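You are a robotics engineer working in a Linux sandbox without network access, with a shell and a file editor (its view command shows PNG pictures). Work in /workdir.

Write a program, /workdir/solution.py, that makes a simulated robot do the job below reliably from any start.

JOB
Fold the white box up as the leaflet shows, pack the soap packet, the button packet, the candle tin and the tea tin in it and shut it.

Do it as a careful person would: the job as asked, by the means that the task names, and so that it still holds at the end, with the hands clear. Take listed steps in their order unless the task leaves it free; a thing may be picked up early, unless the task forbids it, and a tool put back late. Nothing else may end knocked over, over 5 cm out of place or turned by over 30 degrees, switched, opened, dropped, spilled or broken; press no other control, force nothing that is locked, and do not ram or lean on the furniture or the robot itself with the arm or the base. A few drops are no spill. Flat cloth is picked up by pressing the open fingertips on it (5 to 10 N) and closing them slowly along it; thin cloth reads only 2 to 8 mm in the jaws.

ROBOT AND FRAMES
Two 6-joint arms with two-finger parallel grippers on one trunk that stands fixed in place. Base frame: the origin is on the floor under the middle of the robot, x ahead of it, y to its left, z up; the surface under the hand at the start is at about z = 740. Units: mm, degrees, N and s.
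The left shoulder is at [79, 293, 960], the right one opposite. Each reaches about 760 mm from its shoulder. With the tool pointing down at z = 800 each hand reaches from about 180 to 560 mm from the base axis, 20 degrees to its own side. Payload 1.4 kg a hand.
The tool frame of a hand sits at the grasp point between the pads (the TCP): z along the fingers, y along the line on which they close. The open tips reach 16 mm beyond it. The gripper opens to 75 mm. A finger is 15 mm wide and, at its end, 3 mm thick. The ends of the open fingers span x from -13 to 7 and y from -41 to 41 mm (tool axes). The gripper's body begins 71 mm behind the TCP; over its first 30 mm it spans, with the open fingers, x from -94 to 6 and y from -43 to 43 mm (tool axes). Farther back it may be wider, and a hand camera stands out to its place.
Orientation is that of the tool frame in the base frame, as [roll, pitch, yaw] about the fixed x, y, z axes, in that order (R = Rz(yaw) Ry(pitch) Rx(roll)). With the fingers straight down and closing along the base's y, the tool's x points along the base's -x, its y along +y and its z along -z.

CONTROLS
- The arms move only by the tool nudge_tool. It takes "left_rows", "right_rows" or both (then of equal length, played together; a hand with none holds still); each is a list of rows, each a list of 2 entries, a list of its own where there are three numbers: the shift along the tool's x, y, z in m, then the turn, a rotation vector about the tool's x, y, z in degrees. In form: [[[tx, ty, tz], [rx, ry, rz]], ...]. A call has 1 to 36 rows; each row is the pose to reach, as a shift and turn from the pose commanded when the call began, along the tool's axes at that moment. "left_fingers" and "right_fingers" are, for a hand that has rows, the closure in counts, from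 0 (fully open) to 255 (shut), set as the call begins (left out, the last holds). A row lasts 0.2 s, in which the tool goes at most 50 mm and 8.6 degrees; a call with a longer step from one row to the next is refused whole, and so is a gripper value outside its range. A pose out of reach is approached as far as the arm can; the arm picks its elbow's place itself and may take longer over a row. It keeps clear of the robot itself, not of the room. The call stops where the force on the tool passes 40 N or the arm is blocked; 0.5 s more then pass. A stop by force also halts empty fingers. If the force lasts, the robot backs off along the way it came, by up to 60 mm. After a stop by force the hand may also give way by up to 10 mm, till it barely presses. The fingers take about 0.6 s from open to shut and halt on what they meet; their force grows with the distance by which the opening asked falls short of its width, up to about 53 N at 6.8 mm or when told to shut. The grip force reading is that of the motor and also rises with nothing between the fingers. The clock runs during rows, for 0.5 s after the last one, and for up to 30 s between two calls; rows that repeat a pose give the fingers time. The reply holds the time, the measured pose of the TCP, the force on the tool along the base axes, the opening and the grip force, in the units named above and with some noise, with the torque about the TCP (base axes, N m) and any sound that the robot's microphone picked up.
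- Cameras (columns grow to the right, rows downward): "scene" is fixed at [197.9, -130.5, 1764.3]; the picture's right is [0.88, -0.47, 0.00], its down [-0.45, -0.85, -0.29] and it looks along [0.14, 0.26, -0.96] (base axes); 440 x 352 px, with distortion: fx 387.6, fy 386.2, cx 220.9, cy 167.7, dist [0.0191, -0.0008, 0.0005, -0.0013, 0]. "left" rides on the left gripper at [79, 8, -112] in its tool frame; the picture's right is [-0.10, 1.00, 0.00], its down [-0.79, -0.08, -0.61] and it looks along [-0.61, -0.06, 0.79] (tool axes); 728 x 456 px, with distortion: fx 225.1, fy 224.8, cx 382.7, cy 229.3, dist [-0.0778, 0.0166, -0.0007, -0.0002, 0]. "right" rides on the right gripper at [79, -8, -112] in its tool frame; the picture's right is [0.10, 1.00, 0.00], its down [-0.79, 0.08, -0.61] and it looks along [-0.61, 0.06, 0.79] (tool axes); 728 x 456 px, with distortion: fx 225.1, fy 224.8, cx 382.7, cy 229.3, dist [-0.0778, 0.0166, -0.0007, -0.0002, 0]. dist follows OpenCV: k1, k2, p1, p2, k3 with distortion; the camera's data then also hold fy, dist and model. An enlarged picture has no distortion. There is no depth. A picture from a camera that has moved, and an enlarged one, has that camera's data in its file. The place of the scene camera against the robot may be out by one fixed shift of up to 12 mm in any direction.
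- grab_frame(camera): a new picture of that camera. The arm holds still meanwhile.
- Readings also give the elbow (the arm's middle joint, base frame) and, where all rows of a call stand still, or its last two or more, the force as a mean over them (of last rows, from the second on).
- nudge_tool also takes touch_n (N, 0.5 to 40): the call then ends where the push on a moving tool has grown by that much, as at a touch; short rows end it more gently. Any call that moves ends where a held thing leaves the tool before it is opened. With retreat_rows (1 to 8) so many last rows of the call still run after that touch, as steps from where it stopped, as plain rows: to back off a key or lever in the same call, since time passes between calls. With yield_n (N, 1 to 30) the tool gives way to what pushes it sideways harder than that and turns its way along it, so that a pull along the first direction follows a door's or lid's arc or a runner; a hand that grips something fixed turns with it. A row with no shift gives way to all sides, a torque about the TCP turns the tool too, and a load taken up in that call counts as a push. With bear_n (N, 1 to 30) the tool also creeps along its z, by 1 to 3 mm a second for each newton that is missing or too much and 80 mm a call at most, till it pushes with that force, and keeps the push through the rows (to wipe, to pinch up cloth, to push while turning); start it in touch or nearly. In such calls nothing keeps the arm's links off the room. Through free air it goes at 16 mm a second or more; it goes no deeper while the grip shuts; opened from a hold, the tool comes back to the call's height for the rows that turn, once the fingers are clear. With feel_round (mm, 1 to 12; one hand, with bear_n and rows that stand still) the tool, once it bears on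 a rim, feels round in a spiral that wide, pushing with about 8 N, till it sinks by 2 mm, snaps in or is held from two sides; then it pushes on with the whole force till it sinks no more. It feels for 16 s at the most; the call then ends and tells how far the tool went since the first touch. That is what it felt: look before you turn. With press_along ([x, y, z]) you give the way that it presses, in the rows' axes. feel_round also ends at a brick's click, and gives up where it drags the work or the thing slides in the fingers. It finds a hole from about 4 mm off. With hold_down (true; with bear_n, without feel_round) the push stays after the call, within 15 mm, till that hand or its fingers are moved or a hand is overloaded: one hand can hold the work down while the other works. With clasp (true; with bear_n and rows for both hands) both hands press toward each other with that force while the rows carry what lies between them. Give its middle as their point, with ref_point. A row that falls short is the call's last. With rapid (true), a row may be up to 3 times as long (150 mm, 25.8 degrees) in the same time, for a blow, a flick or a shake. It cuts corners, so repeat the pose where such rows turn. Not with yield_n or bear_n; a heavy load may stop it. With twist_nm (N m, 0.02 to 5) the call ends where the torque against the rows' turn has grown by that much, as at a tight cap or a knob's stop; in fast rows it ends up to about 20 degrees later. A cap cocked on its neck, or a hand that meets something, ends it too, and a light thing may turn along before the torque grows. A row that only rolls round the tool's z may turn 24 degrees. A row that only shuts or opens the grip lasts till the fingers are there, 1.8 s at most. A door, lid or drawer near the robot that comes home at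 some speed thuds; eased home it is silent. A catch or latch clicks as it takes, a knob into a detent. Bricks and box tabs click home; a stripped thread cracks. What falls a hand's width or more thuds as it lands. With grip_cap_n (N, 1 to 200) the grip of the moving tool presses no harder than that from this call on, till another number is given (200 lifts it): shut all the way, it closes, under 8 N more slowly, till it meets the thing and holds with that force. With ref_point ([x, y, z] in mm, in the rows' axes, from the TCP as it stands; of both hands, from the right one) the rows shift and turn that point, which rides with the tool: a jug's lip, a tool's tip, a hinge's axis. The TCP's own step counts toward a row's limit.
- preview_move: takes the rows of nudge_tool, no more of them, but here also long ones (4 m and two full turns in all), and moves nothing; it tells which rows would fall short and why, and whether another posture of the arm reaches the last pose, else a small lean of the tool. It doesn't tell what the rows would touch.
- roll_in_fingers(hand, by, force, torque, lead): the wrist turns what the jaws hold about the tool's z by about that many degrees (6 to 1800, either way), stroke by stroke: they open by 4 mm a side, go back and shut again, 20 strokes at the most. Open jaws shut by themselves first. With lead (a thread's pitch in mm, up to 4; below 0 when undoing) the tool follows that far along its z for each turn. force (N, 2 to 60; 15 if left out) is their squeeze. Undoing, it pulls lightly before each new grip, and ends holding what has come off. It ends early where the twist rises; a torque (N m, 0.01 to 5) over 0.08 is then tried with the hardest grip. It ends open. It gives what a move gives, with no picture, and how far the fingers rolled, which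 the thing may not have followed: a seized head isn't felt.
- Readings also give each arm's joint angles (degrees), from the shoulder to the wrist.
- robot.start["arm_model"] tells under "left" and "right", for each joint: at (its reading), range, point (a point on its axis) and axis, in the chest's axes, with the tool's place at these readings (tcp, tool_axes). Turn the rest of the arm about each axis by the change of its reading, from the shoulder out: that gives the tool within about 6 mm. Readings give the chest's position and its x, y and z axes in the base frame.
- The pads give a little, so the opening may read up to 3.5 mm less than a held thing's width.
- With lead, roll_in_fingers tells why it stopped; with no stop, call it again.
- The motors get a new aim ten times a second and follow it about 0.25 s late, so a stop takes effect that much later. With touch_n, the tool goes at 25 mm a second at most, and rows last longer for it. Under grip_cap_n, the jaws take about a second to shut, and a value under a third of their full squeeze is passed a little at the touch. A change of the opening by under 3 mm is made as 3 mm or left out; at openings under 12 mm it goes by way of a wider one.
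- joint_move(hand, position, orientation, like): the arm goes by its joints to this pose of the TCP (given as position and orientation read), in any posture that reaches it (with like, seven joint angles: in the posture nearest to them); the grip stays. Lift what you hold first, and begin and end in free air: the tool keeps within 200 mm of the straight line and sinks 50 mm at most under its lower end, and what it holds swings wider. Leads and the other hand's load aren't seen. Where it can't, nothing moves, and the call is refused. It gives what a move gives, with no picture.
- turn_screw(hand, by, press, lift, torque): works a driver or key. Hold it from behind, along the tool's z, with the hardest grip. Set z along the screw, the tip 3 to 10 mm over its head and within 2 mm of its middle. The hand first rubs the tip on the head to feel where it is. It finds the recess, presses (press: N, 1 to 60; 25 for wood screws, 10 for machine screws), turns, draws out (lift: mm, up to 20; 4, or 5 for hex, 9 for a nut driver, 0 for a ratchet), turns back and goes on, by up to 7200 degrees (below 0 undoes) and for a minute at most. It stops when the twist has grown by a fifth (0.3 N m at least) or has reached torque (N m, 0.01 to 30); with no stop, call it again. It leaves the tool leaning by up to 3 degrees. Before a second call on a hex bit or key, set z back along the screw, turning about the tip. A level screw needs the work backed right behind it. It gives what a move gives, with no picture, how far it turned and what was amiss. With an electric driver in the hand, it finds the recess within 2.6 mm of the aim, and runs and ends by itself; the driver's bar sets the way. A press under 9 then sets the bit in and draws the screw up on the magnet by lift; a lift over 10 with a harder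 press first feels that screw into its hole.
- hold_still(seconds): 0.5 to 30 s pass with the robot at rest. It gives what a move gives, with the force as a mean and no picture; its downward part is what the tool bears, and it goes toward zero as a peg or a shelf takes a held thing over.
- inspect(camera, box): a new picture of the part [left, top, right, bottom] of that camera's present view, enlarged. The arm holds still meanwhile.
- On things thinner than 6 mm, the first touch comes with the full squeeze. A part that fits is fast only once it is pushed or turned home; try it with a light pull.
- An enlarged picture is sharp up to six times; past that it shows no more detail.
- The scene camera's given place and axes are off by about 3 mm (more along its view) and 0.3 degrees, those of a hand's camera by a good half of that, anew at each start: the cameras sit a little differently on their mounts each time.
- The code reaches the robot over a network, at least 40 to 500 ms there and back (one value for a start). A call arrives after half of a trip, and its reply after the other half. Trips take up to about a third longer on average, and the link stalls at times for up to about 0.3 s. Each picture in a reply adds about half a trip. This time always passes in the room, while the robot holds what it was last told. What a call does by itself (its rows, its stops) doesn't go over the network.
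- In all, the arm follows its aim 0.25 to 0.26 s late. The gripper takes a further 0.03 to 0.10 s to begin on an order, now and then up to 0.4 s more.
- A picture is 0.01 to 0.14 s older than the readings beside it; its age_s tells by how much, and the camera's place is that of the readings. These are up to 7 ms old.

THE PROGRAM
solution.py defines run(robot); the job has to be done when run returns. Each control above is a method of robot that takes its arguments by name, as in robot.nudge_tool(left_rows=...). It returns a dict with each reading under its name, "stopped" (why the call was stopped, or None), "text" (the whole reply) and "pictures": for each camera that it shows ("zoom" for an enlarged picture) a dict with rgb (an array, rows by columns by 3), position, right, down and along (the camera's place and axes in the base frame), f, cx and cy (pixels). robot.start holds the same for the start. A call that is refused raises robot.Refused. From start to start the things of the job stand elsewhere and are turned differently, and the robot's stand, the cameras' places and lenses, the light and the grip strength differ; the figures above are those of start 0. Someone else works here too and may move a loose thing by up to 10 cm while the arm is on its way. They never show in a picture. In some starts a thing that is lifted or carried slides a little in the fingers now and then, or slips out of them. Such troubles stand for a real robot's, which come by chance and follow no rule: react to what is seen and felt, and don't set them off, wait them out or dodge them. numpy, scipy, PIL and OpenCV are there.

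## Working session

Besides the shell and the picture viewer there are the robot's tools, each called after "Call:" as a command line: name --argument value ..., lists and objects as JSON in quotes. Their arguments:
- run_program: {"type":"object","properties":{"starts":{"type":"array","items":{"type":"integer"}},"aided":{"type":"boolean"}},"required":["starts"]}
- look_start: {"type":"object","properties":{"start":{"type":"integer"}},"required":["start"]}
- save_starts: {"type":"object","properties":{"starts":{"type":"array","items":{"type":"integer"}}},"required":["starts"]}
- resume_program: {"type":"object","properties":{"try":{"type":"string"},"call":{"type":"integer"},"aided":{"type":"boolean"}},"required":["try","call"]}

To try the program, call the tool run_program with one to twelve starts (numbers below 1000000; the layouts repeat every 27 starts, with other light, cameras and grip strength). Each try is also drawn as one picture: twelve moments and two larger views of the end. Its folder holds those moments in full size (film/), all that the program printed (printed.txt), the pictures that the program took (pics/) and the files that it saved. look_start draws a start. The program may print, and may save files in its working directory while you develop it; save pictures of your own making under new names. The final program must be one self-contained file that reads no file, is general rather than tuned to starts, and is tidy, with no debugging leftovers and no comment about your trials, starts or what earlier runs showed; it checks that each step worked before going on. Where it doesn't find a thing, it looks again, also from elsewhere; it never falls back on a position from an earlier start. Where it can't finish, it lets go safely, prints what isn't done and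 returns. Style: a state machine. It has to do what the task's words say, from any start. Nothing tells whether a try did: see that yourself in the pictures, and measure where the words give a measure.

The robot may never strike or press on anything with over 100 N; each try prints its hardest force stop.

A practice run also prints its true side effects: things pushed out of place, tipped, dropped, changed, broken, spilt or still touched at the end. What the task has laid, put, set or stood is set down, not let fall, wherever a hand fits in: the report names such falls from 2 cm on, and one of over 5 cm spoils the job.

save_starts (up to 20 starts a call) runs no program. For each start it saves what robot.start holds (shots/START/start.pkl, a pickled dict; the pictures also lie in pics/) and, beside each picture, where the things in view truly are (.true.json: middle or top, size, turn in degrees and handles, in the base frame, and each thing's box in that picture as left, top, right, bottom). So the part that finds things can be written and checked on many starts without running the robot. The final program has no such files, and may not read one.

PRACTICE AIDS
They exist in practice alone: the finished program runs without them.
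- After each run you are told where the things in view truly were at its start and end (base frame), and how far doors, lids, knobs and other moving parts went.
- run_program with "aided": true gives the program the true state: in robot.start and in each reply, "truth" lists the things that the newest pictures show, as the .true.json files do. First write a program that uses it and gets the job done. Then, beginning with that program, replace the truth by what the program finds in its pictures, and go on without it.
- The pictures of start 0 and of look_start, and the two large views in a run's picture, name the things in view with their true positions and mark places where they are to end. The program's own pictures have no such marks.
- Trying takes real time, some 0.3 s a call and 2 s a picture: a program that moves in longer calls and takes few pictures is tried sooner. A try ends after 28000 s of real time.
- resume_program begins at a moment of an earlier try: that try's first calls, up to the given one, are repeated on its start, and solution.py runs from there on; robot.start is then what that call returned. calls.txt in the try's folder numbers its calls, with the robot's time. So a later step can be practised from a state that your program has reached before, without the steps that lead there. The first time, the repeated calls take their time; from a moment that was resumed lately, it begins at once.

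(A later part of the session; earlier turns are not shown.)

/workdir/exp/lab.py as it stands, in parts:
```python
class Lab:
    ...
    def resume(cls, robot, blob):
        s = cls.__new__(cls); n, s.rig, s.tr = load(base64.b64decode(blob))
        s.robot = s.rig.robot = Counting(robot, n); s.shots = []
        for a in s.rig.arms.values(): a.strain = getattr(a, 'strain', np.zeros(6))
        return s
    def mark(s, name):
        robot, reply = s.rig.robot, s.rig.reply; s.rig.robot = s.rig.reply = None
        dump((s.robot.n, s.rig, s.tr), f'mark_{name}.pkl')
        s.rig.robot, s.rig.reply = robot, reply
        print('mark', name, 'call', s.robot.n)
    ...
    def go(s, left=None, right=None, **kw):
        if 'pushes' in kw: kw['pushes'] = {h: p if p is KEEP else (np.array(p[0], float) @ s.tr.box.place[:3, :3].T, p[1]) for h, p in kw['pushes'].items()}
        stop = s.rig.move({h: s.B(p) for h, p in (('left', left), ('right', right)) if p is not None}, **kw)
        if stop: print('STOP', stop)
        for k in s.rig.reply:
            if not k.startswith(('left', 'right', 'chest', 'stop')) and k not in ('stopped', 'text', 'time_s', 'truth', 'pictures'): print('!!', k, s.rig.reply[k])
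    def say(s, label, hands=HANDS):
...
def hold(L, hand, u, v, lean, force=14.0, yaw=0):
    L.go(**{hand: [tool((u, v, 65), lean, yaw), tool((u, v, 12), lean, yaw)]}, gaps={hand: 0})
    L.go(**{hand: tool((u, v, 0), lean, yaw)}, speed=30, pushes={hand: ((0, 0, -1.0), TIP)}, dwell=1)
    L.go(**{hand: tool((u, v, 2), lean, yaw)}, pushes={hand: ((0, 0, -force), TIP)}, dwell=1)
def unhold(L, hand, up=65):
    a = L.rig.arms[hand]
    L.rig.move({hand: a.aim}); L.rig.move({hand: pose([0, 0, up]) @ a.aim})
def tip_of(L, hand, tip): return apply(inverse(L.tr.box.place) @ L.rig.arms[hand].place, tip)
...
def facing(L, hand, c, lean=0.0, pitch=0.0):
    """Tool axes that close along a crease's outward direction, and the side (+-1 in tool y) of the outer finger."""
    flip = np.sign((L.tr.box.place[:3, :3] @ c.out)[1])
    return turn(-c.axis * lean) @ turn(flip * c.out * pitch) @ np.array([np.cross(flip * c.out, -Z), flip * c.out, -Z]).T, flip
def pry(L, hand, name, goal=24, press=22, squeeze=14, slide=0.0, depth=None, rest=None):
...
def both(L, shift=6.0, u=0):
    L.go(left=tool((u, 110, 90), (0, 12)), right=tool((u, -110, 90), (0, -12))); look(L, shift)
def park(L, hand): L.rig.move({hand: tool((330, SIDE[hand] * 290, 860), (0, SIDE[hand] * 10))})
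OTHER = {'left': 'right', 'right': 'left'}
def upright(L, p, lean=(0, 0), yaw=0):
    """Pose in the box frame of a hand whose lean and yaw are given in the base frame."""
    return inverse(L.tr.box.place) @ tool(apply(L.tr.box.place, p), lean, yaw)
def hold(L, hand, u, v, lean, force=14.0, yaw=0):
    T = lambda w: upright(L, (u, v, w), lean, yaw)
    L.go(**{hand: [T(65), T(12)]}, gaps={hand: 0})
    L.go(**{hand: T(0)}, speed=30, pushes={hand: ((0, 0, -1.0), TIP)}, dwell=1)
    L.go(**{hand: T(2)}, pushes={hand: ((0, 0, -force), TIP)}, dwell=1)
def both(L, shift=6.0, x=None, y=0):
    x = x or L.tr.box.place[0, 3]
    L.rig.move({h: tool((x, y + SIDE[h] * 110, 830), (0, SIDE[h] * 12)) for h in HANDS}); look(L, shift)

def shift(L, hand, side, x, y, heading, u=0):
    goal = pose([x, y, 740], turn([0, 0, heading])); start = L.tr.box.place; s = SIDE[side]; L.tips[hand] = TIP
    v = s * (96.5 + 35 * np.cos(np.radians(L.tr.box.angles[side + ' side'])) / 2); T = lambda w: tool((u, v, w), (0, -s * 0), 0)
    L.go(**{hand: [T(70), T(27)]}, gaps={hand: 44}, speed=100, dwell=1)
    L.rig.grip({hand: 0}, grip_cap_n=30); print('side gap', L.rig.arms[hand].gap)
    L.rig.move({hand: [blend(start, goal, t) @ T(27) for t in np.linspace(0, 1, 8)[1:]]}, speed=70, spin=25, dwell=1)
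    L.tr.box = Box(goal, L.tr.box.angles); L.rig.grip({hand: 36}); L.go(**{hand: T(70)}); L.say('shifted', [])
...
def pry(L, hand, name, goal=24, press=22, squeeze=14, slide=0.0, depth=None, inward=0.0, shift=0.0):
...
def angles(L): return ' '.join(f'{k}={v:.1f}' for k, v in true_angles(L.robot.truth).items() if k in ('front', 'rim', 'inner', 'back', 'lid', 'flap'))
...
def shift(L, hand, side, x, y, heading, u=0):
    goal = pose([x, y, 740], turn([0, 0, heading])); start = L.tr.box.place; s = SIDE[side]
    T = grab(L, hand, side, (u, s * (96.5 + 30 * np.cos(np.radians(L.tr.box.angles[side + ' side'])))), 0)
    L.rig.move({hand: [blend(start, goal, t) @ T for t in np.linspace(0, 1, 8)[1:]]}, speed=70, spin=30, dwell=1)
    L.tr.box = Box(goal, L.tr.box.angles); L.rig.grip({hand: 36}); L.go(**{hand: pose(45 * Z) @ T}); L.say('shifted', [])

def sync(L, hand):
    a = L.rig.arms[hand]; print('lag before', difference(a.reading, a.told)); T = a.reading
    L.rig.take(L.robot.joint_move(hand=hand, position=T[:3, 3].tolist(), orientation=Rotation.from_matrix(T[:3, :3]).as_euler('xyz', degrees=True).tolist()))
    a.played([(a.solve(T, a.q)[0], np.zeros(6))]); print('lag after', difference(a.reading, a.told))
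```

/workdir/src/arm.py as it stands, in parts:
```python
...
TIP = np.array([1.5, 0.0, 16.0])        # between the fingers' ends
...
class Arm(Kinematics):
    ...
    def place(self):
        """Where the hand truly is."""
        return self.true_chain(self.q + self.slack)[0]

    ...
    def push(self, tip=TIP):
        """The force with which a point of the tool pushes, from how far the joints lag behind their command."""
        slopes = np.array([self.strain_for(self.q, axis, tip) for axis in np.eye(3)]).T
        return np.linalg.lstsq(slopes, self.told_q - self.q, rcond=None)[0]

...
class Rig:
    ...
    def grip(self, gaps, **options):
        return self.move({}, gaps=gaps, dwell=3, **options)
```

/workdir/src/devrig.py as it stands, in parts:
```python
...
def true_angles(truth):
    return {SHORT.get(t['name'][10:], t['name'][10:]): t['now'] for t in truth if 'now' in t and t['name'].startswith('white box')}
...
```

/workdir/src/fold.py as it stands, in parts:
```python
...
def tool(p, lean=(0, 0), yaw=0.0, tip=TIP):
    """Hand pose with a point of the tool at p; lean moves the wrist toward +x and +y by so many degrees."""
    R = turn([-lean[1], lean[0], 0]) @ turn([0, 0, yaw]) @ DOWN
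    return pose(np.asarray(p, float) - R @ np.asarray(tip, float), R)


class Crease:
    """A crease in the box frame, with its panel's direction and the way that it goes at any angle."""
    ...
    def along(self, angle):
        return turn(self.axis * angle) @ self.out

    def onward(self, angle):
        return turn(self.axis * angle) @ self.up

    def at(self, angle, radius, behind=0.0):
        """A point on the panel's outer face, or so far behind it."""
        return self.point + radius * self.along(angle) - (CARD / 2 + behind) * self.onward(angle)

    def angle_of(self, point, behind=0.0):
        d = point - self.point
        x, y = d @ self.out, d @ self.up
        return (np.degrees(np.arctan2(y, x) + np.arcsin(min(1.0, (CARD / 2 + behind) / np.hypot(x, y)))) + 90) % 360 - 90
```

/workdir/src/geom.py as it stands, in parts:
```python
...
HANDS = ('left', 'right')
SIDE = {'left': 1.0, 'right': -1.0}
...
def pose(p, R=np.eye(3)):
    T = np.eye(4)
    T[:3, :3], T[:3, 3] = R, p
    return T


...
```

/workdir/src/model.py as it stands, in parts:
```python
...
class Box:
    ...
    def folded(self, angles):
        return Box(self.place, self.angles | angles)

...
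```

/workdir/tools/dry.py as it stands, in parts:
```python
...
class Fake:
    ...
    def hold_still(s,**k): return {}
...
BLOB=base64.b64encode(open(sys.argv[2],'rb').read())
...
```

```bash
cd /workdir && cat src/view.py src/track.py src/devrig.py; for f in exp/e15.py exp/e16.py exp/e22.py exp/e23.py exp/e24.py; do echo "#### $f"; cat $f; done
```

```text
# ---------------------------------------------------------------- pictures

class View:
    """A picture with the pose of its camera (x right, y down, z along the view)."""

    def __init__(self, picture):
        self.rgb = picture['rgb']
        axes = np.array([picture['right'], picture['down'], picture['along']]).T
        self.told = pose(picture['position'], Rotation.from_matrix(axes).as_matrix())
        self.place = self.told.copy()
        self.focal = np.array([picture['f'], picture.get('fy', picture['f'])])
        self.centre = np.array([picture['cx'], picture['cy']])
        self.dist = np.array(picture.get('dist', np.zeros(5)), float)
        self.grey = cv2.GaussianBlur(self.rgb.astype(np.float32).mean(2), (0, 0), 0.7)
        self.hidden = np.zeros(self.grey.shape, np.uint8)

    @property
    def eye(self):
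        return self.place[:3, 3]

    def project(self, points, place=None):
        """Pixels of points; NaN for those behind the camera or far outside its view."""
        c = apply(inverse(self.place if place is None else place), points)
        z = np.where(c[..., 2] > 5.0, c[..., 2], np.nan)
        x, y = c[..., 0] / z, c[..., 1] / z
        r2 = x * x + y * y
        r2 = np.where(r2 < 9.0, r2, np.nan)
        k1, k2, p1, p2, k3 = self.dist
        radial = 1 + r2 * (k1 + r2 * (k2 + r2 * k3))
        bent = np.stack([x * radial + 2 * p1 * x * y + p2 * (r2 + 2 * x * x),
                         y * radial + p1 * (r2 + 2 * y * y) + 2 * p2 * x * y], -1)
        return bent * self.focal + self.centre - 0.5

    def rays(self, pixels):
        K = np.array([[self.focal[0], 0, self.centre[0] - 0.5], [0, self.focal[1], self.centre[1] - 0.5], [0, 0, 1]])
        criteria = (cv2.TERM_CRITERIA_COUNT, 25, 0)
        flat = cv2.undistortPointsIter(np.asarray(pixels, float).reshape(-1, 1, 2), K, self.dist, None, None, criteria)[:, 0]
        return np.c_[flat, np.ones(len(flat))] @ self.place[:3, :3].T

    def on_level(self, pixels, height):
        rays = self.rays(pixels)
        return self.eye + rays * ((height - self.eye[2]) / rays[:, 2:])

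    def sample(self, image, pixels, outside=np.nan):
        pixels = np.nan_to_num(pixels, nan=-99.0).astype(np.float32)
        return cv2.remap(image, pixels[..., 0], pixels[..., 1], cv2.INTER_LINEAR, borderValue=(outside,) * 4)

    def hide(self, tool, parts, margin):
        """Leave out the pixels that a hand covers, with a margin in mm."""
        for part in parts:
            middle = part.mean(0)
            corners = apply(tool, part + margin * np.sign(part - middle))
            t = np.linspace(0, 1, 5)[:, None, None, None]
            pixels = self.project((corners[:, None] * t + corners[None] * (1 - t)).reshape(-1, 3))
            pixels = pixels[np.isfinite(pixels[:, 0])]
            if len(pixels) > 2:
                cv2.fillConvexPoly(self.hidden, cv2.convexHull(np.round(pixels).astype(np.int32)), 1)


def outline_points(box, view):
    """Edge samples that the camera should see: their index, their depth in the card, and whether card lies behind."""
    frames = np.array(list(box.frames()[name] for name in PANELS))[EDGE_INDEX]
    R = frames[:, :3, :3]
    middle = np.einsum('nij,nj->ni', R, np.c_[EDGE_POINT, np.full(len(R), CARD / 2)]) + frames[:, :3, 3]
    out = np.einsum('nij,nj->ni', R[:, :, :2], EDGE_OUT)
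    to_eye = view.eye - middle
    depth = CARD / 2 * (1 + np.sign(np.einsum('ni,ni->n', R[:, :, 2], to_eye)))
    points = middle + R[:, :, 2] * (depth - CARD / 2)[:, None]
    along = np.cross(R[:, :, 2], out)
    across = np.cross(along, to_eye)
    across *= (np.sign(np.einsum('ni,ni->n', across, out)) / np.linalg.norm(across, axis=1))[:, None]
    beyond = box.hits(view.eye, points + 1.6 * across)
    distance = np.linalg.norm(to_eye, axis=1)
    bent = np.array([abs(box.angles[c]) > 35 if c else True for c in EDGE_CREASE])
    seen = bent & ((beyond - 1) * distance > 5.0) & ((box.hits(view.eye, points - 0.8 * across) - 1) * distance > -9.0)
    index = np.flatnonzero(seen)
    return index, depth[index], points[index], along[index], across[index], np.isfinite(beyond[index])


def match_edges(box, view, reach, faint=False):
    """Look across each expected edge, up to reach pixels, for the step from card to what lies behind it."""
    index, depth, points, along, across, on_card = outline_points(box, view)
    pixels = view.project(points)
    keep = np.isfinite(pixels[:, 0]) & (faint | ~on_card)
    index, depth, points, along, across, on_card, pixels = (
        a[keep] for a in (index, depth, points, along, across, on_card, pixels))
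    if not len(index):
        return dict(index=index, depth=depth, pixel=pixels, normal=pixels, expected=index)
    tangent = view.project(points + along) - pixels
    normal = np.c_[tangent[:, 1], -tangent[:, 0]]
    normal /= np.linalg.norm(normal, axis=1)[:, None] + 1e-9
    normal *= np.sign(np.einsum('ni,ni->n', normal, view.project(points + across) - pixels))[:, None]
    steps = np.arange(-reach - 2, reach + 2.01, 0.5)
    lines = pixels[:, None] + steps[None, :, None] * normal[:, None]
    level = np.log(view.sample(view.grey, lines) + 4.0)
    level[view.sample(view.hidden, lines, 1) > 0] = np.nan
    drop = np.nan_to_num(level[:, :-4] - level[:, 4:])
    drop = np.where(on_card[:, None], np.abs(drop), drop)
    steps = steps[2:-2]
    peak = (drop[:, 1:-1] >= drop[:, :-2]) & (drop[:, 1:-1] > drop[:, 2:]) & (drop[:, :-2] != 0) & (drop[:, 2:] != 0)
    merit = np.minimum(drop[:, 1:-1], 0.25) * peak * (1 - 0.5 * (steps[1:-1] / (reach + 1)) ** 2)
    best = merit.argmax(1) + 1
    rows = np.arange(len(best))
    a, b, c = drop[rows, best - 1], drop[rows, best], drop[rows, best + 1]
    offset = steps[best] + 0.25 * (a - c) / np.minimum(a - 2 * b + c, -1e-6)
    free = np.isfinite(level[:, len(steps) // 2 - 1:len(steps) // 2 + 6]).all(1)
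    good = (merit[rows, best - 1] > np.where(on_card, 0.04, 0.07)) & free
    return dict(index=index[good], depth=depth[good], pixel=(pixels + offset[:, None] * normal)[good],
                normal=normal[good], expected=index[free])


def edge_errors(box, view, match):
    """For each matched edge sample: its place, how far (pixels) the model lies from it, and that error's gradient."""
    frames = box.frames()
    frames = np.array([frames[name] for name in PANELS])[EDGE_INDEX[match['index']]]
    points = np.einsum('nij,nj->ni', frames[:, :3, :3], np.c_[EDGE_POINT[match['index']], match['depth']]) + frames[:, :3, 3]
    pixels = view.project(points + np.r_[np.zeros((1, 3)), 0.1 * np.eye(3)][:, None])
    errors = np.nan_to_num(np.einsum('kni,ni->kn', pixels - match['pixel'], match['normal']))
    return points, errors[0], (errors[1:] - errors[0]).T / 0.1


# ---------------------------------------------------------------- following the box

ANCESTORS = np.array([[False] * len(CREASES)] * len(PANELS))
for _row, _name in enumerate(PANELS):
    while _name != 'floor':
        ANCESTORS[_row, CREASES.index(_name)] = True
        _name = PANELS[_name][0]


class Tracker:
    """Fits the box, the arms' errors and the cameras' mounts to pictures, and keeps how sure each of them is.

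    The state's parts: the box's shift and turn, its creases, each arm's joint offsets, each camera's mount, each arm's base.
    """
    PLACE, FOLDS = slice(0, 6), slice(6, 6 + len(CREASES))
    JOINTS = {'left': slice(20, 26), 'right': slice(26, 32)}
    MOUNT = {'left': slice(32, 38), 'right': slice(38, 44), 'scene': slice(44, 50)}
    BASE = {'left': slice(50, 56), 'right': slice(56, 62)}
    SIZE = 62
    PLAY = np.array([0.05, 0.05, 0.05, 0.1, 0.1, 0.1])    # degrees of backlash, anew in every picture

    def __init__(self, rig, box):
        self.rig, self.box = rig, box
        self.mounts = {camera: np.eye(4) for camera in self.MOUNT}
        hand_mount = [1.3, 1.3, 1.3, 0.15, 0.15, 0.15]
        joints, base = [1, 1, 1.5, 2.5, 2.5, 2.5], [8, 4, 3, 0.6, 0.8, 0.01]
        self.spread = np.diag(np.r_[15, 15, 1.0, 0.01, 0.01, 2, np.full(len(CREASES), 0.01), joints, joints,
                                    hand_mount, hand_mount, 7, 7, 7, 0.3, 0.3, 0.3, base, base] ** 2)

    def doubt(self, shift=0.0, spin=0.0, folds=None):
        """The box may have slid or turned, and its creases may have moved, by about so much."""
        self.spread[[0, 1, 5], [0, 1, 5]] += np.array([shift, shift, spin]) ** 2
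        for name, degrees in (folds or {}).items():
            k = self.FOLDS.start + CREASES.index(name)
            self.spread[k, k] += degrees ** 2

    def shot(self, camera, picture):
        """A view that knows its camera, with the hands masked out."""
        view = View(picture)
        view.camera = camera
        if camera != 'scene':
            arm = self.rig.arms[camera]
            view.q, view.on_hand = arm.q + arm.slack, inverse(arm.reading) @ view.told
        self.seat(view, np.zeros(6))
        for hand, arm in self.rig.arms.items():
            if hand == camera:
                view.hide(arm.place, gripper_parts(arm.gap), 2.5)
            else:
                view.hide(arm.place, gripper_parts(arm.gap) + bracket_parts(), 5.0)
                joints = arm.true_chain(arm.q)[1]
                for a, b in ((1, 2), (2, 3), (3, 4)):
                    for p in np.linspace(joints[a], joints[b], 6):
                        view.hide(pose(p), [42.0 * CUBE], 0.0)
        return view

    def seat(self, view, play):
        """Give a view its camera's true pose."""
        if view.camera == 'scene':
            view.place = view.told @ self.mounts['scene']
        else:
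            arm = self.rig.arms[view.camera]
            view.tool, view.joints, view.axes = arm.true_chain(view.q + play)
            view.place = view.tool @ view.on_hand @ self.mounts[view.camera]

    def step(self, d):
        angles = {name: self.box.angles[name] + change for name, change in zip(CREASES, d[self.FOLDS])}
        self.box = Box(moved(self.box.place, d[self.PLACE]), angles)
        for hand, arm in self.rig.arms.items():
            arm.offsets = arm.offsets + d[self.JOINTS[hand]]
            shift, spin = d[self.BASE[hand]].reshape(2, 3)
            arm.base = pose(shift) @ about(arm.points[0], spin) @ arm.base
        for camera, part in self.MOUNT.items():
            self.mounts[camera] = self.mounts[camera] @ moved(np.eye(4), d[part])

    def slopes(self, view, match):
        """The edges' errors, and how they change with the state and with the joints' play."""
        points, errors, gradient = edge_errors(self.box, view, match)

        def turning(centres, axes):
            return np.radians(np.einsum('nki,ki->nk', np.cross(points[:, None] - centres, gradient[:, None]), axes))

        J, play = np.zeros((len(errors), self.SIZE)), np.zeros((len(errors), 6))
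        J[:, self.PLACE] = np.c_[gradient, turning(self.box.place[None, :3, 3], np.eye(3))]
        frames = self.box.frames()
        centres = np.array([apply(frames[name], [*PANELS[name][1], CARD / 2]) for name in CREASES])
        axes = np.array([frames[name][:3, :3] @ PANELS[name][2] for name in CREASES])
        J[:, self.FOLDS] = turning(centres, axes) * ANCESTORS[EDGE_INDEX[match['index']]]
        J[:, self.MOUNT[view.camera]] = -np.c_[gradient @ view.place[:3, :3], turning(view.eye[None], view.place[:3, :3].T)]
        if view.camera != 'scene':
            J[:, self.JOINTS[view.camera]] = play = -turning(view.joints, view.axes)
            J[:, self.BASE[view.camera]] = -np.c_[gradient, turning(view.joints[:1], np.eye(3))]
        return errors, J, play

    def save(self):
        return self.box, self.spread.copy(), dict(self.mounts), [(arm.offsets, arm.base) for arm in self.rig.arms.values()]

    def restore(self, saved):
        self.box, self.spread, self.mounts = saved[0], saved[1].copy(), dict(saved[2])
        for arm, errors in zip(self.rig.arms.values(), saved[3]):
            arm.offsets, arm.base = errors

    def fit(self, views, reaches=(8, 5, 3, 2), faint=False):
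        """Bring the state to what the views show. Gives the share of the expected edges that were found in place."""
        size = self.SIZE + 6 * len(views)
        prior = np.diag(np.r_[np.zeros(self.SIZE), np.tile(self.PLAY ** -2, len(views))])
        prior[:self.SIZE, :self.SIZE] = np.linalg.inv(self.spread)
        total = np.zeros(size)
        plays = total[self.SIZE:].reshape(-1, 6)
        for view, play in zip(views, plays):
            self.seat(view, play)
        for reach in reaches:
            matches = [match_edges(self.box, view, reach, faint) for view in views]
            for _ in range(3):
                H, g, fitting = prior.copy(), prior @ total, []
                for k, (view, match) in enumerate(zip(views, matches)):
                    errors, J, play = self.slopes(view, match)
                    J = np.c_[J, np.zeros((len(J), 6 * k)), play, np.zeros((len(J), 6 * (len(views) - k - 1)))]
                    weight = 1 / (1 + (errors / (0.3 * reach)) ** 2) ** 2 / (0.2 + 0.3 * reach) ** 2
                    H += J.T @ (J * weight[:, None])
                    g += J.T @ (weight * errors)
                    fitting.append(match['index'][np.abs(errors) < 1.2])
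                d = -np.linalg.solve(H, g)
                total += d
                self.step(d)
                for view, play in zip(views, plays):
                    self.seat(view, play)
        self.spread = np.linalg.inv(H)[:self.SIZE, :self.SIZE]
        self.found = np.bincount(EDGE_INDEX[np.concatenate(fitting)], minlength=len(PANELS))
        self.expected = np.bincount(EDGE_INDEX[np.concatenate([m['expected'] for m in matches])], minlength=len(PANELS))
        return self.found.sum() / max(self.expected.sum(), 30)


# ---------------------------------------------------------------- development helpers
import pickle, base64
np.set_printoptions(precision=1, suppress=True, linewidth=200)
SHORT = {'wall top': 'rim', 'inner wall': 'inner', 'front wall': 'front', 'back wall': 'back', 'lid flap': 'flap',
         'left lid wing': 'left wing', 'right lid wing': 'right wing'}
def true_angles(truth):
    return {SHORT.get(t['name'][10:], t['name'][10:]): t['now'] for t in truth if 'now' in t and t['name'].startswith('white box')}
def true_place(truth):
    b = [t for t in truth if t['name'] == 'white box']
    return b[0] if b else None
def abbr(n): return ''.join(w[0] for w in n.split()).upper() if ' ' in n else n
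class Counting:
    def __init__(s, robot, n=0):
        s.robot, s.n, s.start, s.Refused, s.truth, s.last = robot, n, robot.start, robot.Refused, robot.start.get('truth'), None
    def __getattr__(s, name):
        def call(**kw):
            s.n += 1
            r = getattr(s.robot, name)(**kw)
            if name != 'preview_move': s.truth = r.get('truth'); s.last = r
            return r
        return call

import io
class _P(pickle.Pickler):
    def persistent_id(self, o):
        return o.__name__ if isinstance(o, type) and globals().get(o.__name__) is o and o.__module__ in ('<run_path>', '__main__', 'builtins') and o.__name__[0].isupper() else None
class _U(pickle.Unpickler):
    def persistent_load(self, name): return globals()[name]
def dump(o, fn):
    with open(fn, 'wb') as f: _P(f, 2).dump(o)
def load(data): return _U(io.BytesIO(data)).load()
#### exp/e15.py
def run(robot):
    L=Lab.resume(robot,BLOB)
    carry(L,'left','candle',(323,162),0,(290,390),0); carry(L,'left','soap',(405,237),-29,(400,390),0)
    drag(L,{'left':(0,115),'right':(0,-115)},338,0,0); both(L,12)
    for hand in HANDS:
        s=SIDE[hand]; H=OTHER[hand]; park(L,H)
        pry(L,hand,hand+' side'); relook(L,hand,s*100)
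        L.go(**{hand:tool((0,s*170,90),(0,s*30))})
        hold(L,H,0,-s*25,(0,-s*20),14)
        sweep(L,hand,hand+' side',140,39,wait=8,verbose=hand=='left')
        unhold(L,H)
    both(L); L.mark('sides')
    for H in HANDS:
        s=SIDE[H]; hand=OTHER[H]
        L.go(**{H:tool((60,s*170,100),(0,s*25)),hand:tool((40,-s*130,80),(0,0))})
        hold(L,H,150,s*75,(-8,s*33),force=12)
        twist(L,hand,hand+' back ear',140,flip=1,verbose=H=='left')
        twist(L,hand,H+' front ear',148,flip=-1,via=[tool((-40,0,70),(0,-s*8),s*50)],verbose=H=='left')
        L.go(**{hand:[tool((-40,0,75),(0,-s*8),s*70),tool((0,-s*130,90),(0,-s*10),0)]},spin=60)
        unhold(L,H,70)
    both(L); L.mark('ears')
#### exp/e16.py
def run(robot):
    L=Lab.resume(robot,BLOB)
    for H in HANDS:
        s=SIDE[H]; hand=OTHER[H]
        L.go(**{H:tool((60,s*170,100),(0,s*25)),hand:tool((40,-s*130,80),(0,0))})
        hold(L,H,165,s*112,(-5,s*40),force=12)
        twist(L,hand,hand+' back ear',143,flip=1,verbose=False)
        twist(L,hand,H+' front ear',153,flip=-1,via=[tool((-40,0,70),(0,-s*8),s*50)],verbose=False,r=42,low=32)
        L.go(**{hand:[tool((-40,0,75),(0,-s*8),s*70),tool((0,-s*130,90),(0,-s*10),0)]},spin=60)
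        unhold(L,H,70)
    both(L); L.mark('ears')
    park(L,'left'); shift(L,'right','right',335,0,90); both(L); L.mark('across')
    park(L,'left'); pry(L,'right','rim',depth=52.5); both(L,y=-50)
    L.go(right=upright(L,(-190,0,80),(0,-30))); hold(L,'left',5,0,(0,25),20)
    sweep(L,'right','front',104,88,depth=99.5,G=30,verbose=True,step=15,leave=False); L.snap('right'); L.snap('left')
    L.mark('wall')
#### exp/e22.py
def d(a): return np.array([-np.cos(np.radians(a)), 0, np.sin(np.radians(a))])
def roll_point(phi, rim, inner, rho, behind=1.5):
    return np.array([-69.2, 0, 1.4]) + 47 * d(phi) + 6.8 * d(phi + rim) + rho * d(phi + rim + inner) - (1.4 + behind) * d(phi + rim + inner + 90)
def raise_front(L):
    hand='right'; lean=48; G=30
    L.go(right=upright(L,(-190,0,80),(0,-30)))
    T=grab(L,'left','side',(20,102),-180)
    L.go(left=pose(20*Z)@T,dwell=1)
    under(L,hand,'front',99.5,lean,G,reach=9)
    L.go(left=pose(3*Z)@T,speed=50,dwell=1); L.rig.grip({'left':36}); L.go(left=pose(45*Z)@T)
    hold(L,'left',25,0,(0,28),18); look(L,6)
    R,tip,A,F=swing(L,hand,'front',96,92,lean,G,verbose=False); L.mark('up')
    B=np.array([-67.5,0,48.4]); F=3.5
    for t,r in ((108,46),(120,46),(133,46),(148,45),(163,43),(175,42)):
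        F=min(7,push_to(L,hand,R,tip,[B+r*d(t)-2.9*d(t+90)],[d(t+90)],F,f'dir {t}'))
    pts=[roll_point(90,50,5,36),roll_point(70,40,0,36),roll_point(45,33,0,36,8)]
    L.go(right=[pose(p-R@tip,R) for p in pts+[pts[-1]+[-10,0,30]]],speed=80); L.say('released',[]); look(L,3,('right',)); L.mark('over')
def cage(L):
    hand='right'; c=Crease(L.tr.box,'front'); G=34; a=L.rig.arms[hand]
    def P(p,lean,G):
        R,flip=facing(L,hand,c,lean); tip=np.array([1.5,-flip*(G/2+1.5),15]); L.tips[hand]=tip
        return pose(np.array(p,float)-R@tip,R)
    p=roll_point(48,36,0,22,12)
    L.go(right=[P(p+[-18,0,40],25,G),P(p,25,G)],gaps={hand:G},speed=100,grip_cap_n=200)
    for t in ((70,46,3),(86,58,6),(90,76,9),(90,92,12)):
        follow(L,hand,[P(roll_point(*t,20),20,G)],f'{t}')
    for lean,z in ((14,40),(8,31),(3,21),(0,14)):
        follow(L,hand,[P((-72.5+G*np.cos(np.radians(lean))+1.5,0,z),lean,G)],f'z {z}')
    L.mark('caged')
    L.go(right=P((-38,0,14),0,G),pushes={hand:((0,0,-12),TIP)},dwell=1); L.say('press',[hand])
    L.go(right=P((-38,0,14),0,G),pushes={hand:((0,0,-12),TIP)},gaps={hand:0},dwell=5); L.say(f'shut {a.gap}',[hand]); L.mark('shut')
    L.go(right=P((-48,0,14),0,G),pushes={hand:((0,0,-24),TIP)},gaps={hand:0},grip_cap_n=12,dwell=5); L.say(f'pressed {a.gap}',[hand])
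    L.rig.move({hand:a.place}); L.rig.grip({hand:70}); L.say('open',[]); L.rig.move({hand:pose(60*Z)@a.aim}); L.say('released',[])
def run(robot):
    L=Lab.resume(robot,BLOB)
    raise_front(L); cage(L); unhold(L,'left'); both(L); L.mark('tray')
#### exp/e23.py
def run(robot):
    L=Lab.resume(robot,BLOB); hand='right'; look(L); park(L,'left')
    T=lambda w,v=0: tool((-63.5,v,w),(0,0),-90+45)
    L.go(right=[T(90),T(58)],gaps={hand:0},grip_cap_n=200)
    L.go(right=T(49),speed=30,pushes={hand:((0,0,-1),TIP)},dwell=1); L.say('touch',[hand])
    for F in (6,12,18,24,28):
        L.go(right=T(50),pushes={hand:((0,0,-F),TIP)},dwell=2); L.say(f'{F}',[hand]); print([l for l in L.rig.reply['text'].split('\n') if not l.startswith(('left','right','chest','time','truth'))][:3])
    L.go(right=[T(50),T(90)]); L.say('off',[]); both(L); L.mark('tray')
#### exp/e24.py
def wings(L):
    park(L,'left'); shift(L,'right','right',248,0,0,u=15); both(L,x=360)
    for hand in HANDS:
        s=SIDE[hand]; H=OTHER[hand]; park(L,H)
        pry(L,hand,hand+' wing',goal=29,squeeze=16,slide=s*4)
        L.go(**{hand:tool((190,s*170,90),(0,s*30))})
        hold(L,H,185,-s*10,(-12,-s*22),16)
        sweep(L,hand,hand+' wing',168,31,wait=5,verbose=False,G=34,slide=s*4,step=24)
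        unhold(L,H)
    both(L,x=360); L.mark('wings')
def flap(L):
    park(L,'left'); shift(L,'right','right',325,-60,90,u=15); both(L,y=0); park(L,'right')
    pry(L,'left','flap',goal=29,squeeze=17,press=24)
    L.go(left=upright(L,(320,0,90),(0,30)))
    hold(L,'right',185,0,(0,-27),20)
    sweep(L,'left','flap',140,32,verbose=True,G=34,step=24)
    unhold(L,'right',90); both(L,y=0); L.mark('flap')
def run(robot):
    L=Lab.resume(robot,BLOB)
    sync(L,'left'); wings(L); flap(L)
```

```bash
cd /workdir && for f in tools/*; do echo "#### $f"; cat $f; done; ls runs/040_start20 runs/040_start20/pics | head -80
```

```text
#### tools/clash.py
def _spheres(K,q):
    T,p,_=K.chain(q); S=[]
    for name,pts in (('fin',[(-5,y,z) for y in (-25,25) for z in (0,-35)]),('body',[(x,y,-75) for x in (-70,-44,-15) for y in (-22,22)]),('motor',[(-47,0,-110),(-47,0,-140),(-47,0,-175)]),('cam',[(79,0,-112),(40,0,-118)])):
        S+=[(name,x) for x in apply(T,np.array(pts,float))]
    S+=[('wrist',x) for x in np.linspace(p[4],p[3],3)]+[('fore',x) for x in np.linspace(p[3],p[2],7)]+[('upper',x) for x in np.linspace(p[2],p[1],6)]
    return np.array([n for n,_ in S]),np.array([x for _,x in S])
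#### tools/dev.py
import sys,pickle,glob,json,os
_src=''.join(open(f'/workdir/src/{n}.py').read() for n in os.environ.get('MODS','geom model view arm track fold devrig').split())
exec(compile(_src,'lib','exec'))
np.set_printoptions(precision=1,suppress=True,linewidth=170)
def read_pose(r,h): return pose(r[h+'_position'],Rotation.from_euler('xyz',r[h+'_orientation'],degrees=True).as_matrix())
def bright(rgb):
    im=rgb[...,::-1].astype(np.float32); return np.ascontiguousarray(np.clip(255*(im/np.percentile(im,99.5))**0.9,0,255).astype(np.uint8))
def overlay(view,box,sc=1.0,hid=True):
    im=cv2.resize(bright(view.rgb),None,fx=sc,fy=sc,interpolation=cv2.INTER_CUBIC)
    if hid:
        cs,_=cv2.findContours(cv2.resize(view.hidden,None,fx=sc,fy=sc),cv2.RETR_LIST,cv2.CHAIN_APPROX_NONE); cv2.drawContours(im,cs,-1,(0,200,200),1)
    o=outline_points(box,view)
    for p,c in zip(view.project(o[2]),o[5]):
        if np.isfinite(p[0]): cv2.circle(im,tuple(np.round(((p+0.5)*sc-0.5)*16).astype(int).tolist()),16,(255,0,0) if c else (0,0,255),-1,cv2.LINE_AA,4)
    return im
def sheet(ims,cols,fn='/workdir/pics/m.png'):
    h=max(i.shape[0] for i in ims); w=max(i.shape[1] for i in ims)
    out=np.zeros((h*((len(ims)+cols-1)//cols),w*cols,3),np.uint8)
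    for k,i in enumerate(ims): out[k//cols*h:k//cols*h+i.shape[0],k%cols*w:k%cols*w+i.shape[1]]=i
    cv2.imwrite(fn,out)
def true_box(truth):
    b=[t for t in truth if t['name']=='white box'][0]
    return Box(pose([*b['centre'][:2],740],turn([0,0,b['yaw']+90])))
#### tools/dry.py
# dry run of an experiment without physics: checks reach and rough body clearance.  dry.py exp mark
import sys
exec(open('/workdir/tools/dev.py').read()); exec(open('/workdir/exp/lab.py').read())
def clear(a,q):
    T,pts,_=a.chain(q); d=lambda p: np.hypot(max(p[0]-150,0),max(p[2]-840,0))
    return min(d(apply(T,[79,0,-112]))-42,d(apply(T,[-94,0,-70]))-50,d(pts[4])-68,d(pts[3])-85,d(T[:3,3])-30)
class Fake:
    Refused=Exception; start={'truth':[]}
    def preview_move(s,**k): return {'text':''}
    def hold_still(s,**k): return {}
def fmove(self,paths,speed=150.,spin=35.,gaps=None,dwell=0,pushes=None,**o):
    paths={h:p if isinstance(p,list) else [p] for h,p in paths.items()}
    for h,g in (gaps or {}).items(): paths.setdefault(h,[self.arms[h].aim]); self.arms[h].gap=max(g,2) if 'grip_cap_n' not in o or g<5 else g+11
    for h,qs in self.plan(paths,speed,spin,pushes or {}).items():
        a=self.arms[h]; c=min(clear(a,q+st) for q,st in qs); room=min(min((q+st-a.low).min(),(a.high-q-st).min()) for q,st in qs)
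        if c<8 or room<6 or min(a.solve(a.chain(q+st)[0],q)[1] for q,st in qs[-1:])<0: print(f'   WARN {h} clearance {c:.0f} room {room:.0f}',qs[-1][0].round(),a.chain(qs[-1][0])[0][:3,3].round())
        a.played(qs); a.q=qs[-1][0]
    self.reply={'left_finger_force':0,'right_finger_force':0,'text':''}
Rig.move=fmove
Lab.say=lambda s,l,h=None: print(l) if not l.startswith(' ') else None; Lab.mark=lambda s,n:None
Lab.snap=lambda *a,**k:None
look=lambda *a,**k:None
BLOB=base64.b64encode(open(sys.argv[2],'rb').read())
exec(open(sys.argv[1]).read()); run(Fake())
#### tools/head.sh
#!/bin/bash
# the part of the last run's printout that the reply does not show
f=$(ls -d /workdir/runs/* | tail -1)/printed.txt; n=$(wc -c < $f); [ $n -gt 3000 ] && head -c $((n-2950)) $f | cut -c1-${1:-170}; echo
#### tools/mk.py
# mk.py exp_file [mark_file]: build solution.py for an experiment
import sys,base64,pickle,os
mods=os.environ.get('MODS','geom model view arm track fold').split()
s=''.join(open(f'/workdir/src/{n}.py').read() for n in mods+['devrig'])+open('/workdir/exp/lab.py').read()+'\n'
if len(sys.argv)>2: s+='BLOB=%r\n'%base64.b64encode(open(sys.argv[2],'rb').read()).decode()
open('/workdir/solution.py','w').write(s+open(sys.argv[1]).read())
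#### tools/mont.py
import sys,cv2,numpy as np,glob
# usage: mont.py cols scale files...
cols=int(sys.argv[1]); sc=float(sys.argv[2]); fs=sys.argv[3:]
ims=[]
for f in fs:
    im=cv2.imread(f).astype(np.float32); im=np.clip(255*(im/np.percentile(im,99.5))**0.7,0,255).astype(np.uint8)
    im=cv2.resize(im,None,fx=sc,fy=sc,interpolation=cv2.INTER_AREA if sc<1 else cv2.INTER_CUBIC)
    cv2.putText(im,f.split('/')[-1][:-4],(3,14),0,0.5,(0,255,255),1); ims.append(im)
h=max(i.shape[0] for i in ims); w=max(i.shape[1] for i in ims)
out=np.zeros((h*((len(ims)+cols-1)//cols),w*cols,3),np.uint8)
for k,i in enumerate(ims): out[k//cols*h:k//cols*h+i.shape[0],k%cols*w:k%cols*w+i.shape[1]]=i
cv2.imwrite('/workdir/pics/m.png',out)
runs/040_start20:
calls.txt
film
film.png
look_426.pkl
look_540.pkl
look_558.pkl
look_614.pkl
mark_flap.pkl
mark_wings.pkl
pics
printed.txt
solution.py

runs/040_start20/pics:
459_right.json
459_right.png
477_left.json
477_left.png
478_right.json
478_right.png
596_left.json
596_left.png
597_right.json
597_right.png
614_left.json
614_left.png
615_right.json
615_right.png
672_left.json
672_left.png
673_right.json
673_right.png
```

```bash
cd /workdir && cat runs/040_start20/printed.txt | cut -c1-190; ls pics; python3 tools/mont.py 2 1.0 runs/040_start20/pics/614_left.png runs/040_start20/pics/615_right.png runs/040_start20/pics/672_left.png runs/040_start20/pics/673_right.png
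```

```text
lag before [ 18.  -14.   41.7 -13.6  -2.8   1.7]
lag after [ 0.   0.3  0.2 -0.1 -0.   0. ]
right gap 2.3
[422] shifted: (250,2,0) front=89 inner=85 LBE=74 LFE=90 LS=90 RBE=74 RS=90 rim=94
[426] look 0.87 [250.1   1.8 740. ] -0.3 true ([250.0, 2.0, 742.0], 0.0) front=89 inner=85 LBE=74 LFE=90 LS=90 RBE=74 RFE=90 RS=90 rim=94
[436] left wing squeezed gap 71.1: (250,2,0)  | l tip [181.7  63.3  -0.4] lag [-2.5  3.5 -2.7] push [ -0.2  -0.9 -21.2] 
[438]    gap 68.8: (250,2,0) LW=26 | l tip [183.3  59.4   0.7] lag [ 1.5 -2.4 -1.3] push [  0.3   1.1 -21.7] 
[442] left wing pried: (249,2,0) LW=8
[456] left wing in: (250,3,0) LW=12 | l tip [184.8 129.1   1.9] lag [ 0.7  3.7 -0.6] push [ 0.2 -3.  -1.5] 
[472]    168 reads 172 r 22 ax -2.2 tr 5.3: (250,3,0) LW=172
[474]    168 reads 172 r 22 ax -2.1 tr 5.7: (250,3,0) 
[477] left wing rests: (250,3,0) LW=103
[491] right wing squeezed gap 71.1: (251,3,0)  | r tip [187.4 -59.9  -0.9] lag [ 3.5  0.  -3.3] push [ -0.2   0.9 -20.7] 
[493]    gap 68.4: (251,3,0) RW=28 | r tip [188.3 -56.3  -0.6] lag [ 1.1  2.3 -2.6] push [  0.5  -0.8 -21.5] 
[497] right wing pried: (251,3,0) RW=9
[511] right wing in: (251,3,0) RW=11 | r tip [ 191.6 -126.5    2.2] lag [ 7.8 -1.1 -0.2] push [-1.4  1.2 -0.5] 
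[527]    168 reads 134 r 2 ax -1.6 tr 8.0: (251,3,0) RW=52
[529]    168 reads 102 r 1 ax 8.0 tr 8.0: (251,3,0) 
[532] right wing rests: (251,3,0) RW=28
[540] look 0.82 [251.9   3.  740. ] -0.2 true ([251.0, 3.0, 742.0], 0.0) front=89 inner=85 LBE=74 LFE=90 LS=90 LW=103 RBE=74 RFE=90 RS=90 RW=27 rim=94
mark wings call 540
right gap 2.3
[554] shifted: (329,-59,90) 
[558] look 0.60 [329.2 -59.9 740. ] 88.9 true ([329.0, -59.0, 742.0], 90.0) front=89 inner=85 LBE=74 LFE=90 LS=90 LW=103 RBE=74 RFE=90 RS=90 RW=27 rim=94
[568] flap squeezed gap 70.3: (329,-57,89)  | l tip [216.6  -0.1   1.9] lag [ 3.7  0.  -0.5] push [ -1.3   0.2 -23.9] 
[570]    gap 67.6: (329,-57,89) flap=27 | l tip [213.6  -0.7   2. ] lag [-1.4 -0.4  0. ] push [  1.   -0.2 -24.1] 
[574] flap pried: (329,-57,90) flap=8
[588] flap in: (329,-56,90) flap=14 | l tip [282.1  -1.5   2.2] lag [ 4.  -1.4 -0.1] push [-3.4  0.  -1.9] 
[590]    18 reads 14 r 36 ax 2.7 tr 1.7: (329,-56,90) flap=21
[592]    30 reads 19 r 35 ax 1.8 tr 2.9: (329,-56,90) flap=25
[594]    52 reads 40 r 33 ax 0.2 tr 4.1: (329,-56,90) flap=44
[596]    74 reads 62 r 32 ax 0.7 tr 4.9: (329,-56,90) flap=66
[598]    96 reads 91 r 29 ax -0.6 tr 5.1: (329,-56,90) flap=98
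[600]    118 reads 115 r 27 ax -1.1 tr 4.4: (329,-56,90) flap=122
[602]    140 reads 137 r 25 ax -1.3 tr 5.2: (329,-56,90) flap=142
[604]    140 reads 137 r 25 ax -1.3 tr 5.9: (329,-56,90) 
[606] flap rests: (329,-56,90) flap=79
[614] look 0.55 [329.  -55.5 740. ] 88.9 true ([329.0, -55.0, 742.0], 90.0) flap=79 front=89 inner=85 LBE=74 LFE=90 LS=90 LW=102 RBE=74 RFE=90 RS=90 RW=28 rim=94
mark flap call 614
blank_raw.png
m.png
m1.png
m2.png
```

View /workdir/pics/m.png

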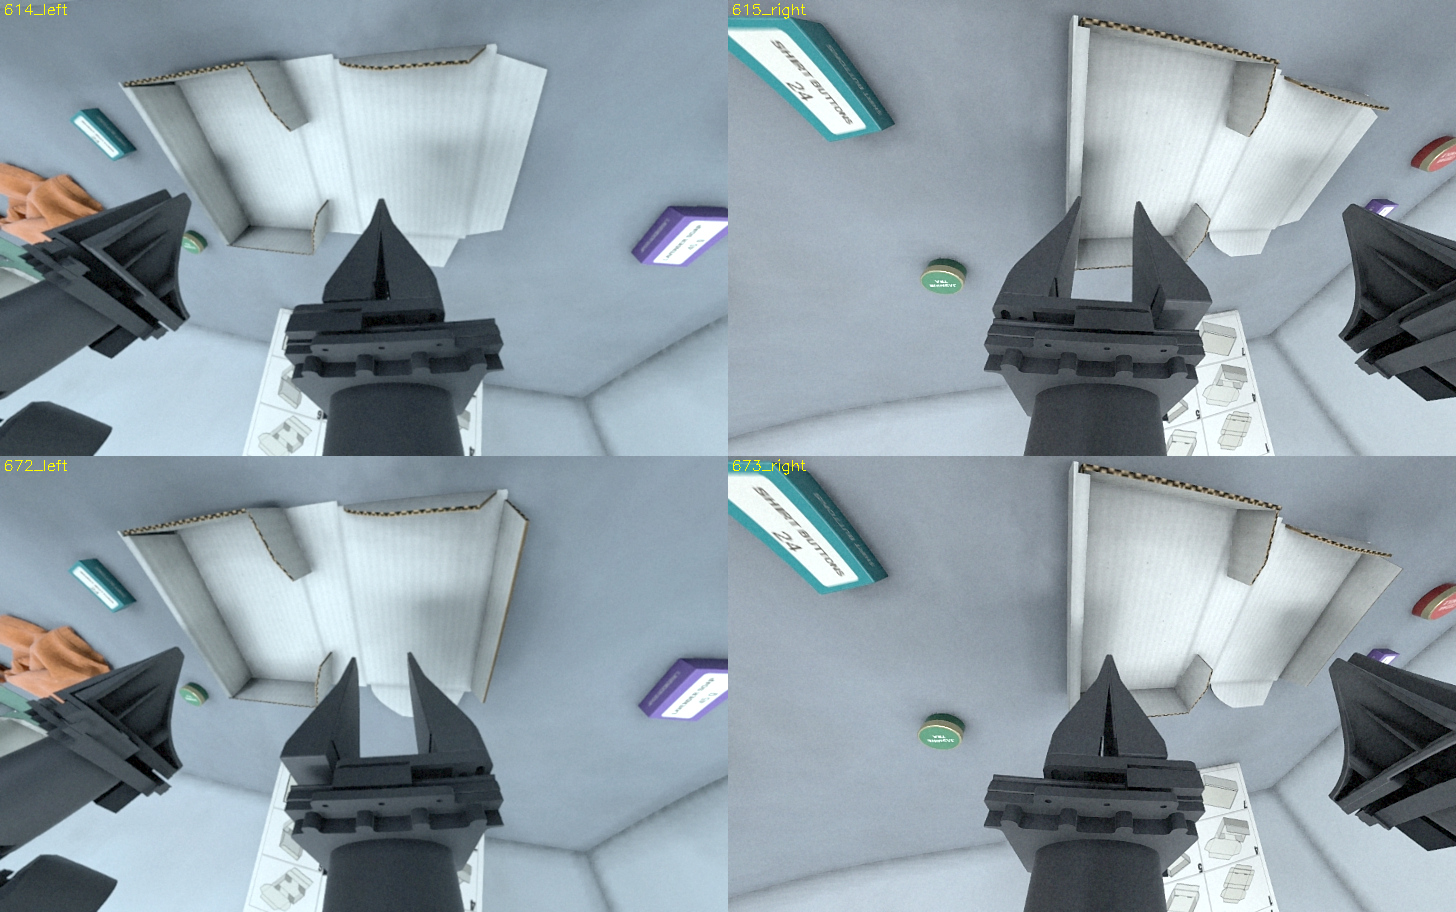

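```bash
cd /workdir && cat >> exp/lab.py <<'EOF'

def enter(L, hand, name, lean, G, slide=0.0, depth=None):
    c = Crease(L.tr.box, name); depth = depth or c.depth
    R, flip = facing(L, hand, c, lean); tip = np.array([1.5, flip * (G / 2 + 1.5), 14.5]); L.tips[hand] = tip
    P = lambda p: pose(p + slide * c.axis - R @ tip, R)
    start = c.point + (depth + 10) * c.out
    L.go(**{hand: [P(start + 50 * Z), P(start + 10 * Z)]}, gaps={hand: G}, grip_cap_n=200)
    L.go(**{hand: P(start)}, speed=30, pushes={hand: ((0, 0, -1.0), tip)}, dwell=1)
    L.go(**{hand: P(start + 1.5 * Z - 16 * c.out)}, speed=20, pushes={hand: (-2.0 * c.out - 0.7 * Z, tip)}, dwell=1); L.say(name + ' in', [hand])
    return R, tip
def swing2(L, hand, name, goal, radius, R, tip, depth=None, slide=0.0, step=14, cap=8.0, verbose=True, T=2.0):
    c = Crease(L.tr.box, name); depth = depth or c.depth
    pad = np.degrees(np.arctan2(-R[2, 2], -R[:, 2] @ c.out))
    A = lambda t: pose(c.at(t, radius, 2) + slide * c.axis - R @ tip, R)
    def read():
        p = tip_of(L, hand, tip); a, r = c.angle_of(p, 2), np.linalg.norm(np.cross(p - c.point, c.axis))
        return a, r, max(a, pad - np.degrees(np.arcsin(np.clip(r * np.sin(np.radians(pad - a)) / depth, -1, 1)))) if a < pad else a
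    a, r, al = read(); out = []
    for _ in range(30):
        t = min(goal, a + step); mid = (a + t) / 2
        pull = np.clip(0.2 * (radius - r), -2, 2) - (1.5 if al < 30 else 0)
        F = [T * c.onward(x + al - a) + pull * c.along(x + al - a) for x in (mid, t)]
        L.go(**{hand: [A(mid), A(t)]}, speed=50, pushes={hand: (F, tip)}, dwell=1)
        a, r, al = read(); f = L.tr.box.place[:3, :3].T @ L.rig.arms[hand].push(tip); T = float(np.clip(f @ c.onward(al), 0, cap))
        out.append(f'{al:.0f}/{true_angles(L.robot.truth).get(name, -1):.0f} r{r:.0f} T{T:.1f}')
        if a > goal - 3: break
    print(name, ' | '.join(out if verbose else out[-2:]))
    return c, A, a
def leave(L, hand, c, A, a, radius, R, tip, slide=0.0):
    back = 0.6 * (a - 11) - 20
    L.go(**{hand: [A(t) for t in np.linspace(a, back, 6)] + [pose(c.at(back, radius, 12) + 40 * Z + slide * c.axis - R @ tip, R)]}, speed=80); L.say('rests', [])
def fold(L, hand, name, goal, radius, lean=40, G=34, slide=0.0, wait=0, **kw):
    R, tip = enter(L, hand, name, lean, G, slide)
    c, A, a = swing2(L, hand, name, goal, radius, R, tip, slide=slide, **kw)
    if wait: L.robot.hold_still(seconds=wait)
    leave(L, hand, c, A, a, radius, R, tip, slide)
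EOF
cat > exp/e25.py <<'EOF'
def wings(L):
    park(L,'left'); shift(L,'right','right',248,0,0,u=15); both(L,x=360)
    for hand in HANDS:
        s=SIDE[hand]; H=OTHER[hand]; park(L,H)
        pry(L,hand,hand+' wing',goal=29,squeeze=16,slide=s*4)
        L.go(**{hand:tool((190,s*170,90),(0,s*30))})
        hold(L,H,185,-s*10,(-12,-s*22),16)
        fold(L,hand,hand+' wing',160,32,wait=5,slide=s*4)
        unhold(L,H)
    both(L,x=360); L.mark('wings')
def flap(L):
    park(L,'left'); shift(L,'right','right',325,-60,90,u=15); both(L,y=0); park(L,'right')
    pry(L,'left','flap',goal=29,squeeze=17,press=24)
    L.go(left=upright(L,(320,0,90),(0,30)))
    hold(L,'right',185,0,(0,-27),20)
    fold(L,'left','flap',160,32,wait=5)
    unhold(L,'right',90); both(L,y=0); L.mark('flap')
def lid(L):
    hand='left'; L.go(left=upright(L,(250,0,100),(0,10)))
    hold(L,'right',0,0,(0,-32),18)
    t0=L.tr.box.angles['flap']
    def P(back,r):
        c=Crease(L.tr.box.folded({'back':back}),'flap'); z=-c.along(t0); x=Y
        R=np.array([x,np.cross(z,x),z]).T
        return pose(c.point+r*c.along(t0)-R@TIP,R)
    L.tips[hand]=TIP
    L.go(left=[P(0,65),P(0,20)],gaps={hand:36},speed=80,dwell=1); L.rig.grip({hand:0},grip_cap_n=30); L.say(f'flap gap {L.rig.arms[hand].gap}',[hand])
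    for b in (12,22,30):
        L.go(left=[P(b-5,20),P(b,20)],speed=60,pushes={hand:((0,0,1.5),TIP)},dwell=1); L.say(f'{b}',[hand])
    L.go(left=[P(20,20),P(12,20)],speed=80); L.rig.grip({hand:36}); L.go(left=P(12,65)); L.say('lifted',[])
    c=Crease(L.tr.box,'back'); G=75; R,flip=facing(L,hand,c,45); tip=np.array([1.5,flip*(G/2+1.5),14.5]); L.tips[hand]=tip
    Q=lambda r,w: pose(c.point+r*c.out+w*Z-R@tip,R)
    L.go(left=[Q(215,70),Q(205,8),Q(165,8)],gaps={hand:G},dwell=1); L.say('under',[hand])
    c,A,a=swing2(L,hand,'back',100,160,R,tip,depth=175,T=1.0,step=12); L.say('up',[hand]); L.robot.hold_still(seconds=5)
    L.go(left=[A(t) for t in np.linspace(a,35,6)]+[Q(215,90)],speed=100); L.say('rests',[])
    unhold(L,'right',90); L.mark('lid')
def run(robot):
    L=Lab.resume(robot,BLOB)
    sync(L,'left'); wings(L); flap(L); lid(L)
EOF
sed -i 's/^Lab.snap=.*/Lab.snap=lambda *a,**k:None; sync=lambda *a:None/' tools/dry.py; python3 tools/dry.py exp/e25.py runs/038_start20/mark_tray.pkl | cut -c1-200; python3 tools/mk.py exp/e25.py runs/038_start20/mark_tray.pkl
```

```text
   WARN right clearance 112 room 2 [ 48.  71.  27.  79.  89. -44.] [417.  52. 826.]
right gap 2
shifted
left wing squeezed gap 63
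left wing pried
left wing in
left wing 26/-1 r33 T1.9 | 38/-1 r33 T1.8 | 49/-1 r33 T1.8 | 61/-1 r33 T1.8 | 74/-1 r32 T1.8 | 87/-1 r32 T1.8 | 100/-1 r32 T1.8 | 113/-1 r32 T1.8 | 126/-1 r32 T1.8 | 139/-1 r32 T1.8 | 152/-1 r32 T1.8 
rests
right wing squeezed gap 63
right wing pried
right wing inTraceback (most recent call last):
  File "/workdir/tools/dry.py", line 24, in <module>
    exec(open(sys.argv[1]).read()); run(Fake())
                                    ~~~^^^^^^^^
  File "<string>", line 39, in run
  File "<string>", line 8, in wings
  File "<string>", line 311, in fold
  File "<string>", line 302, in swing2
  File "lib", line 703, in true_angles
TypeError: 'NoneType' object is not iterable
```

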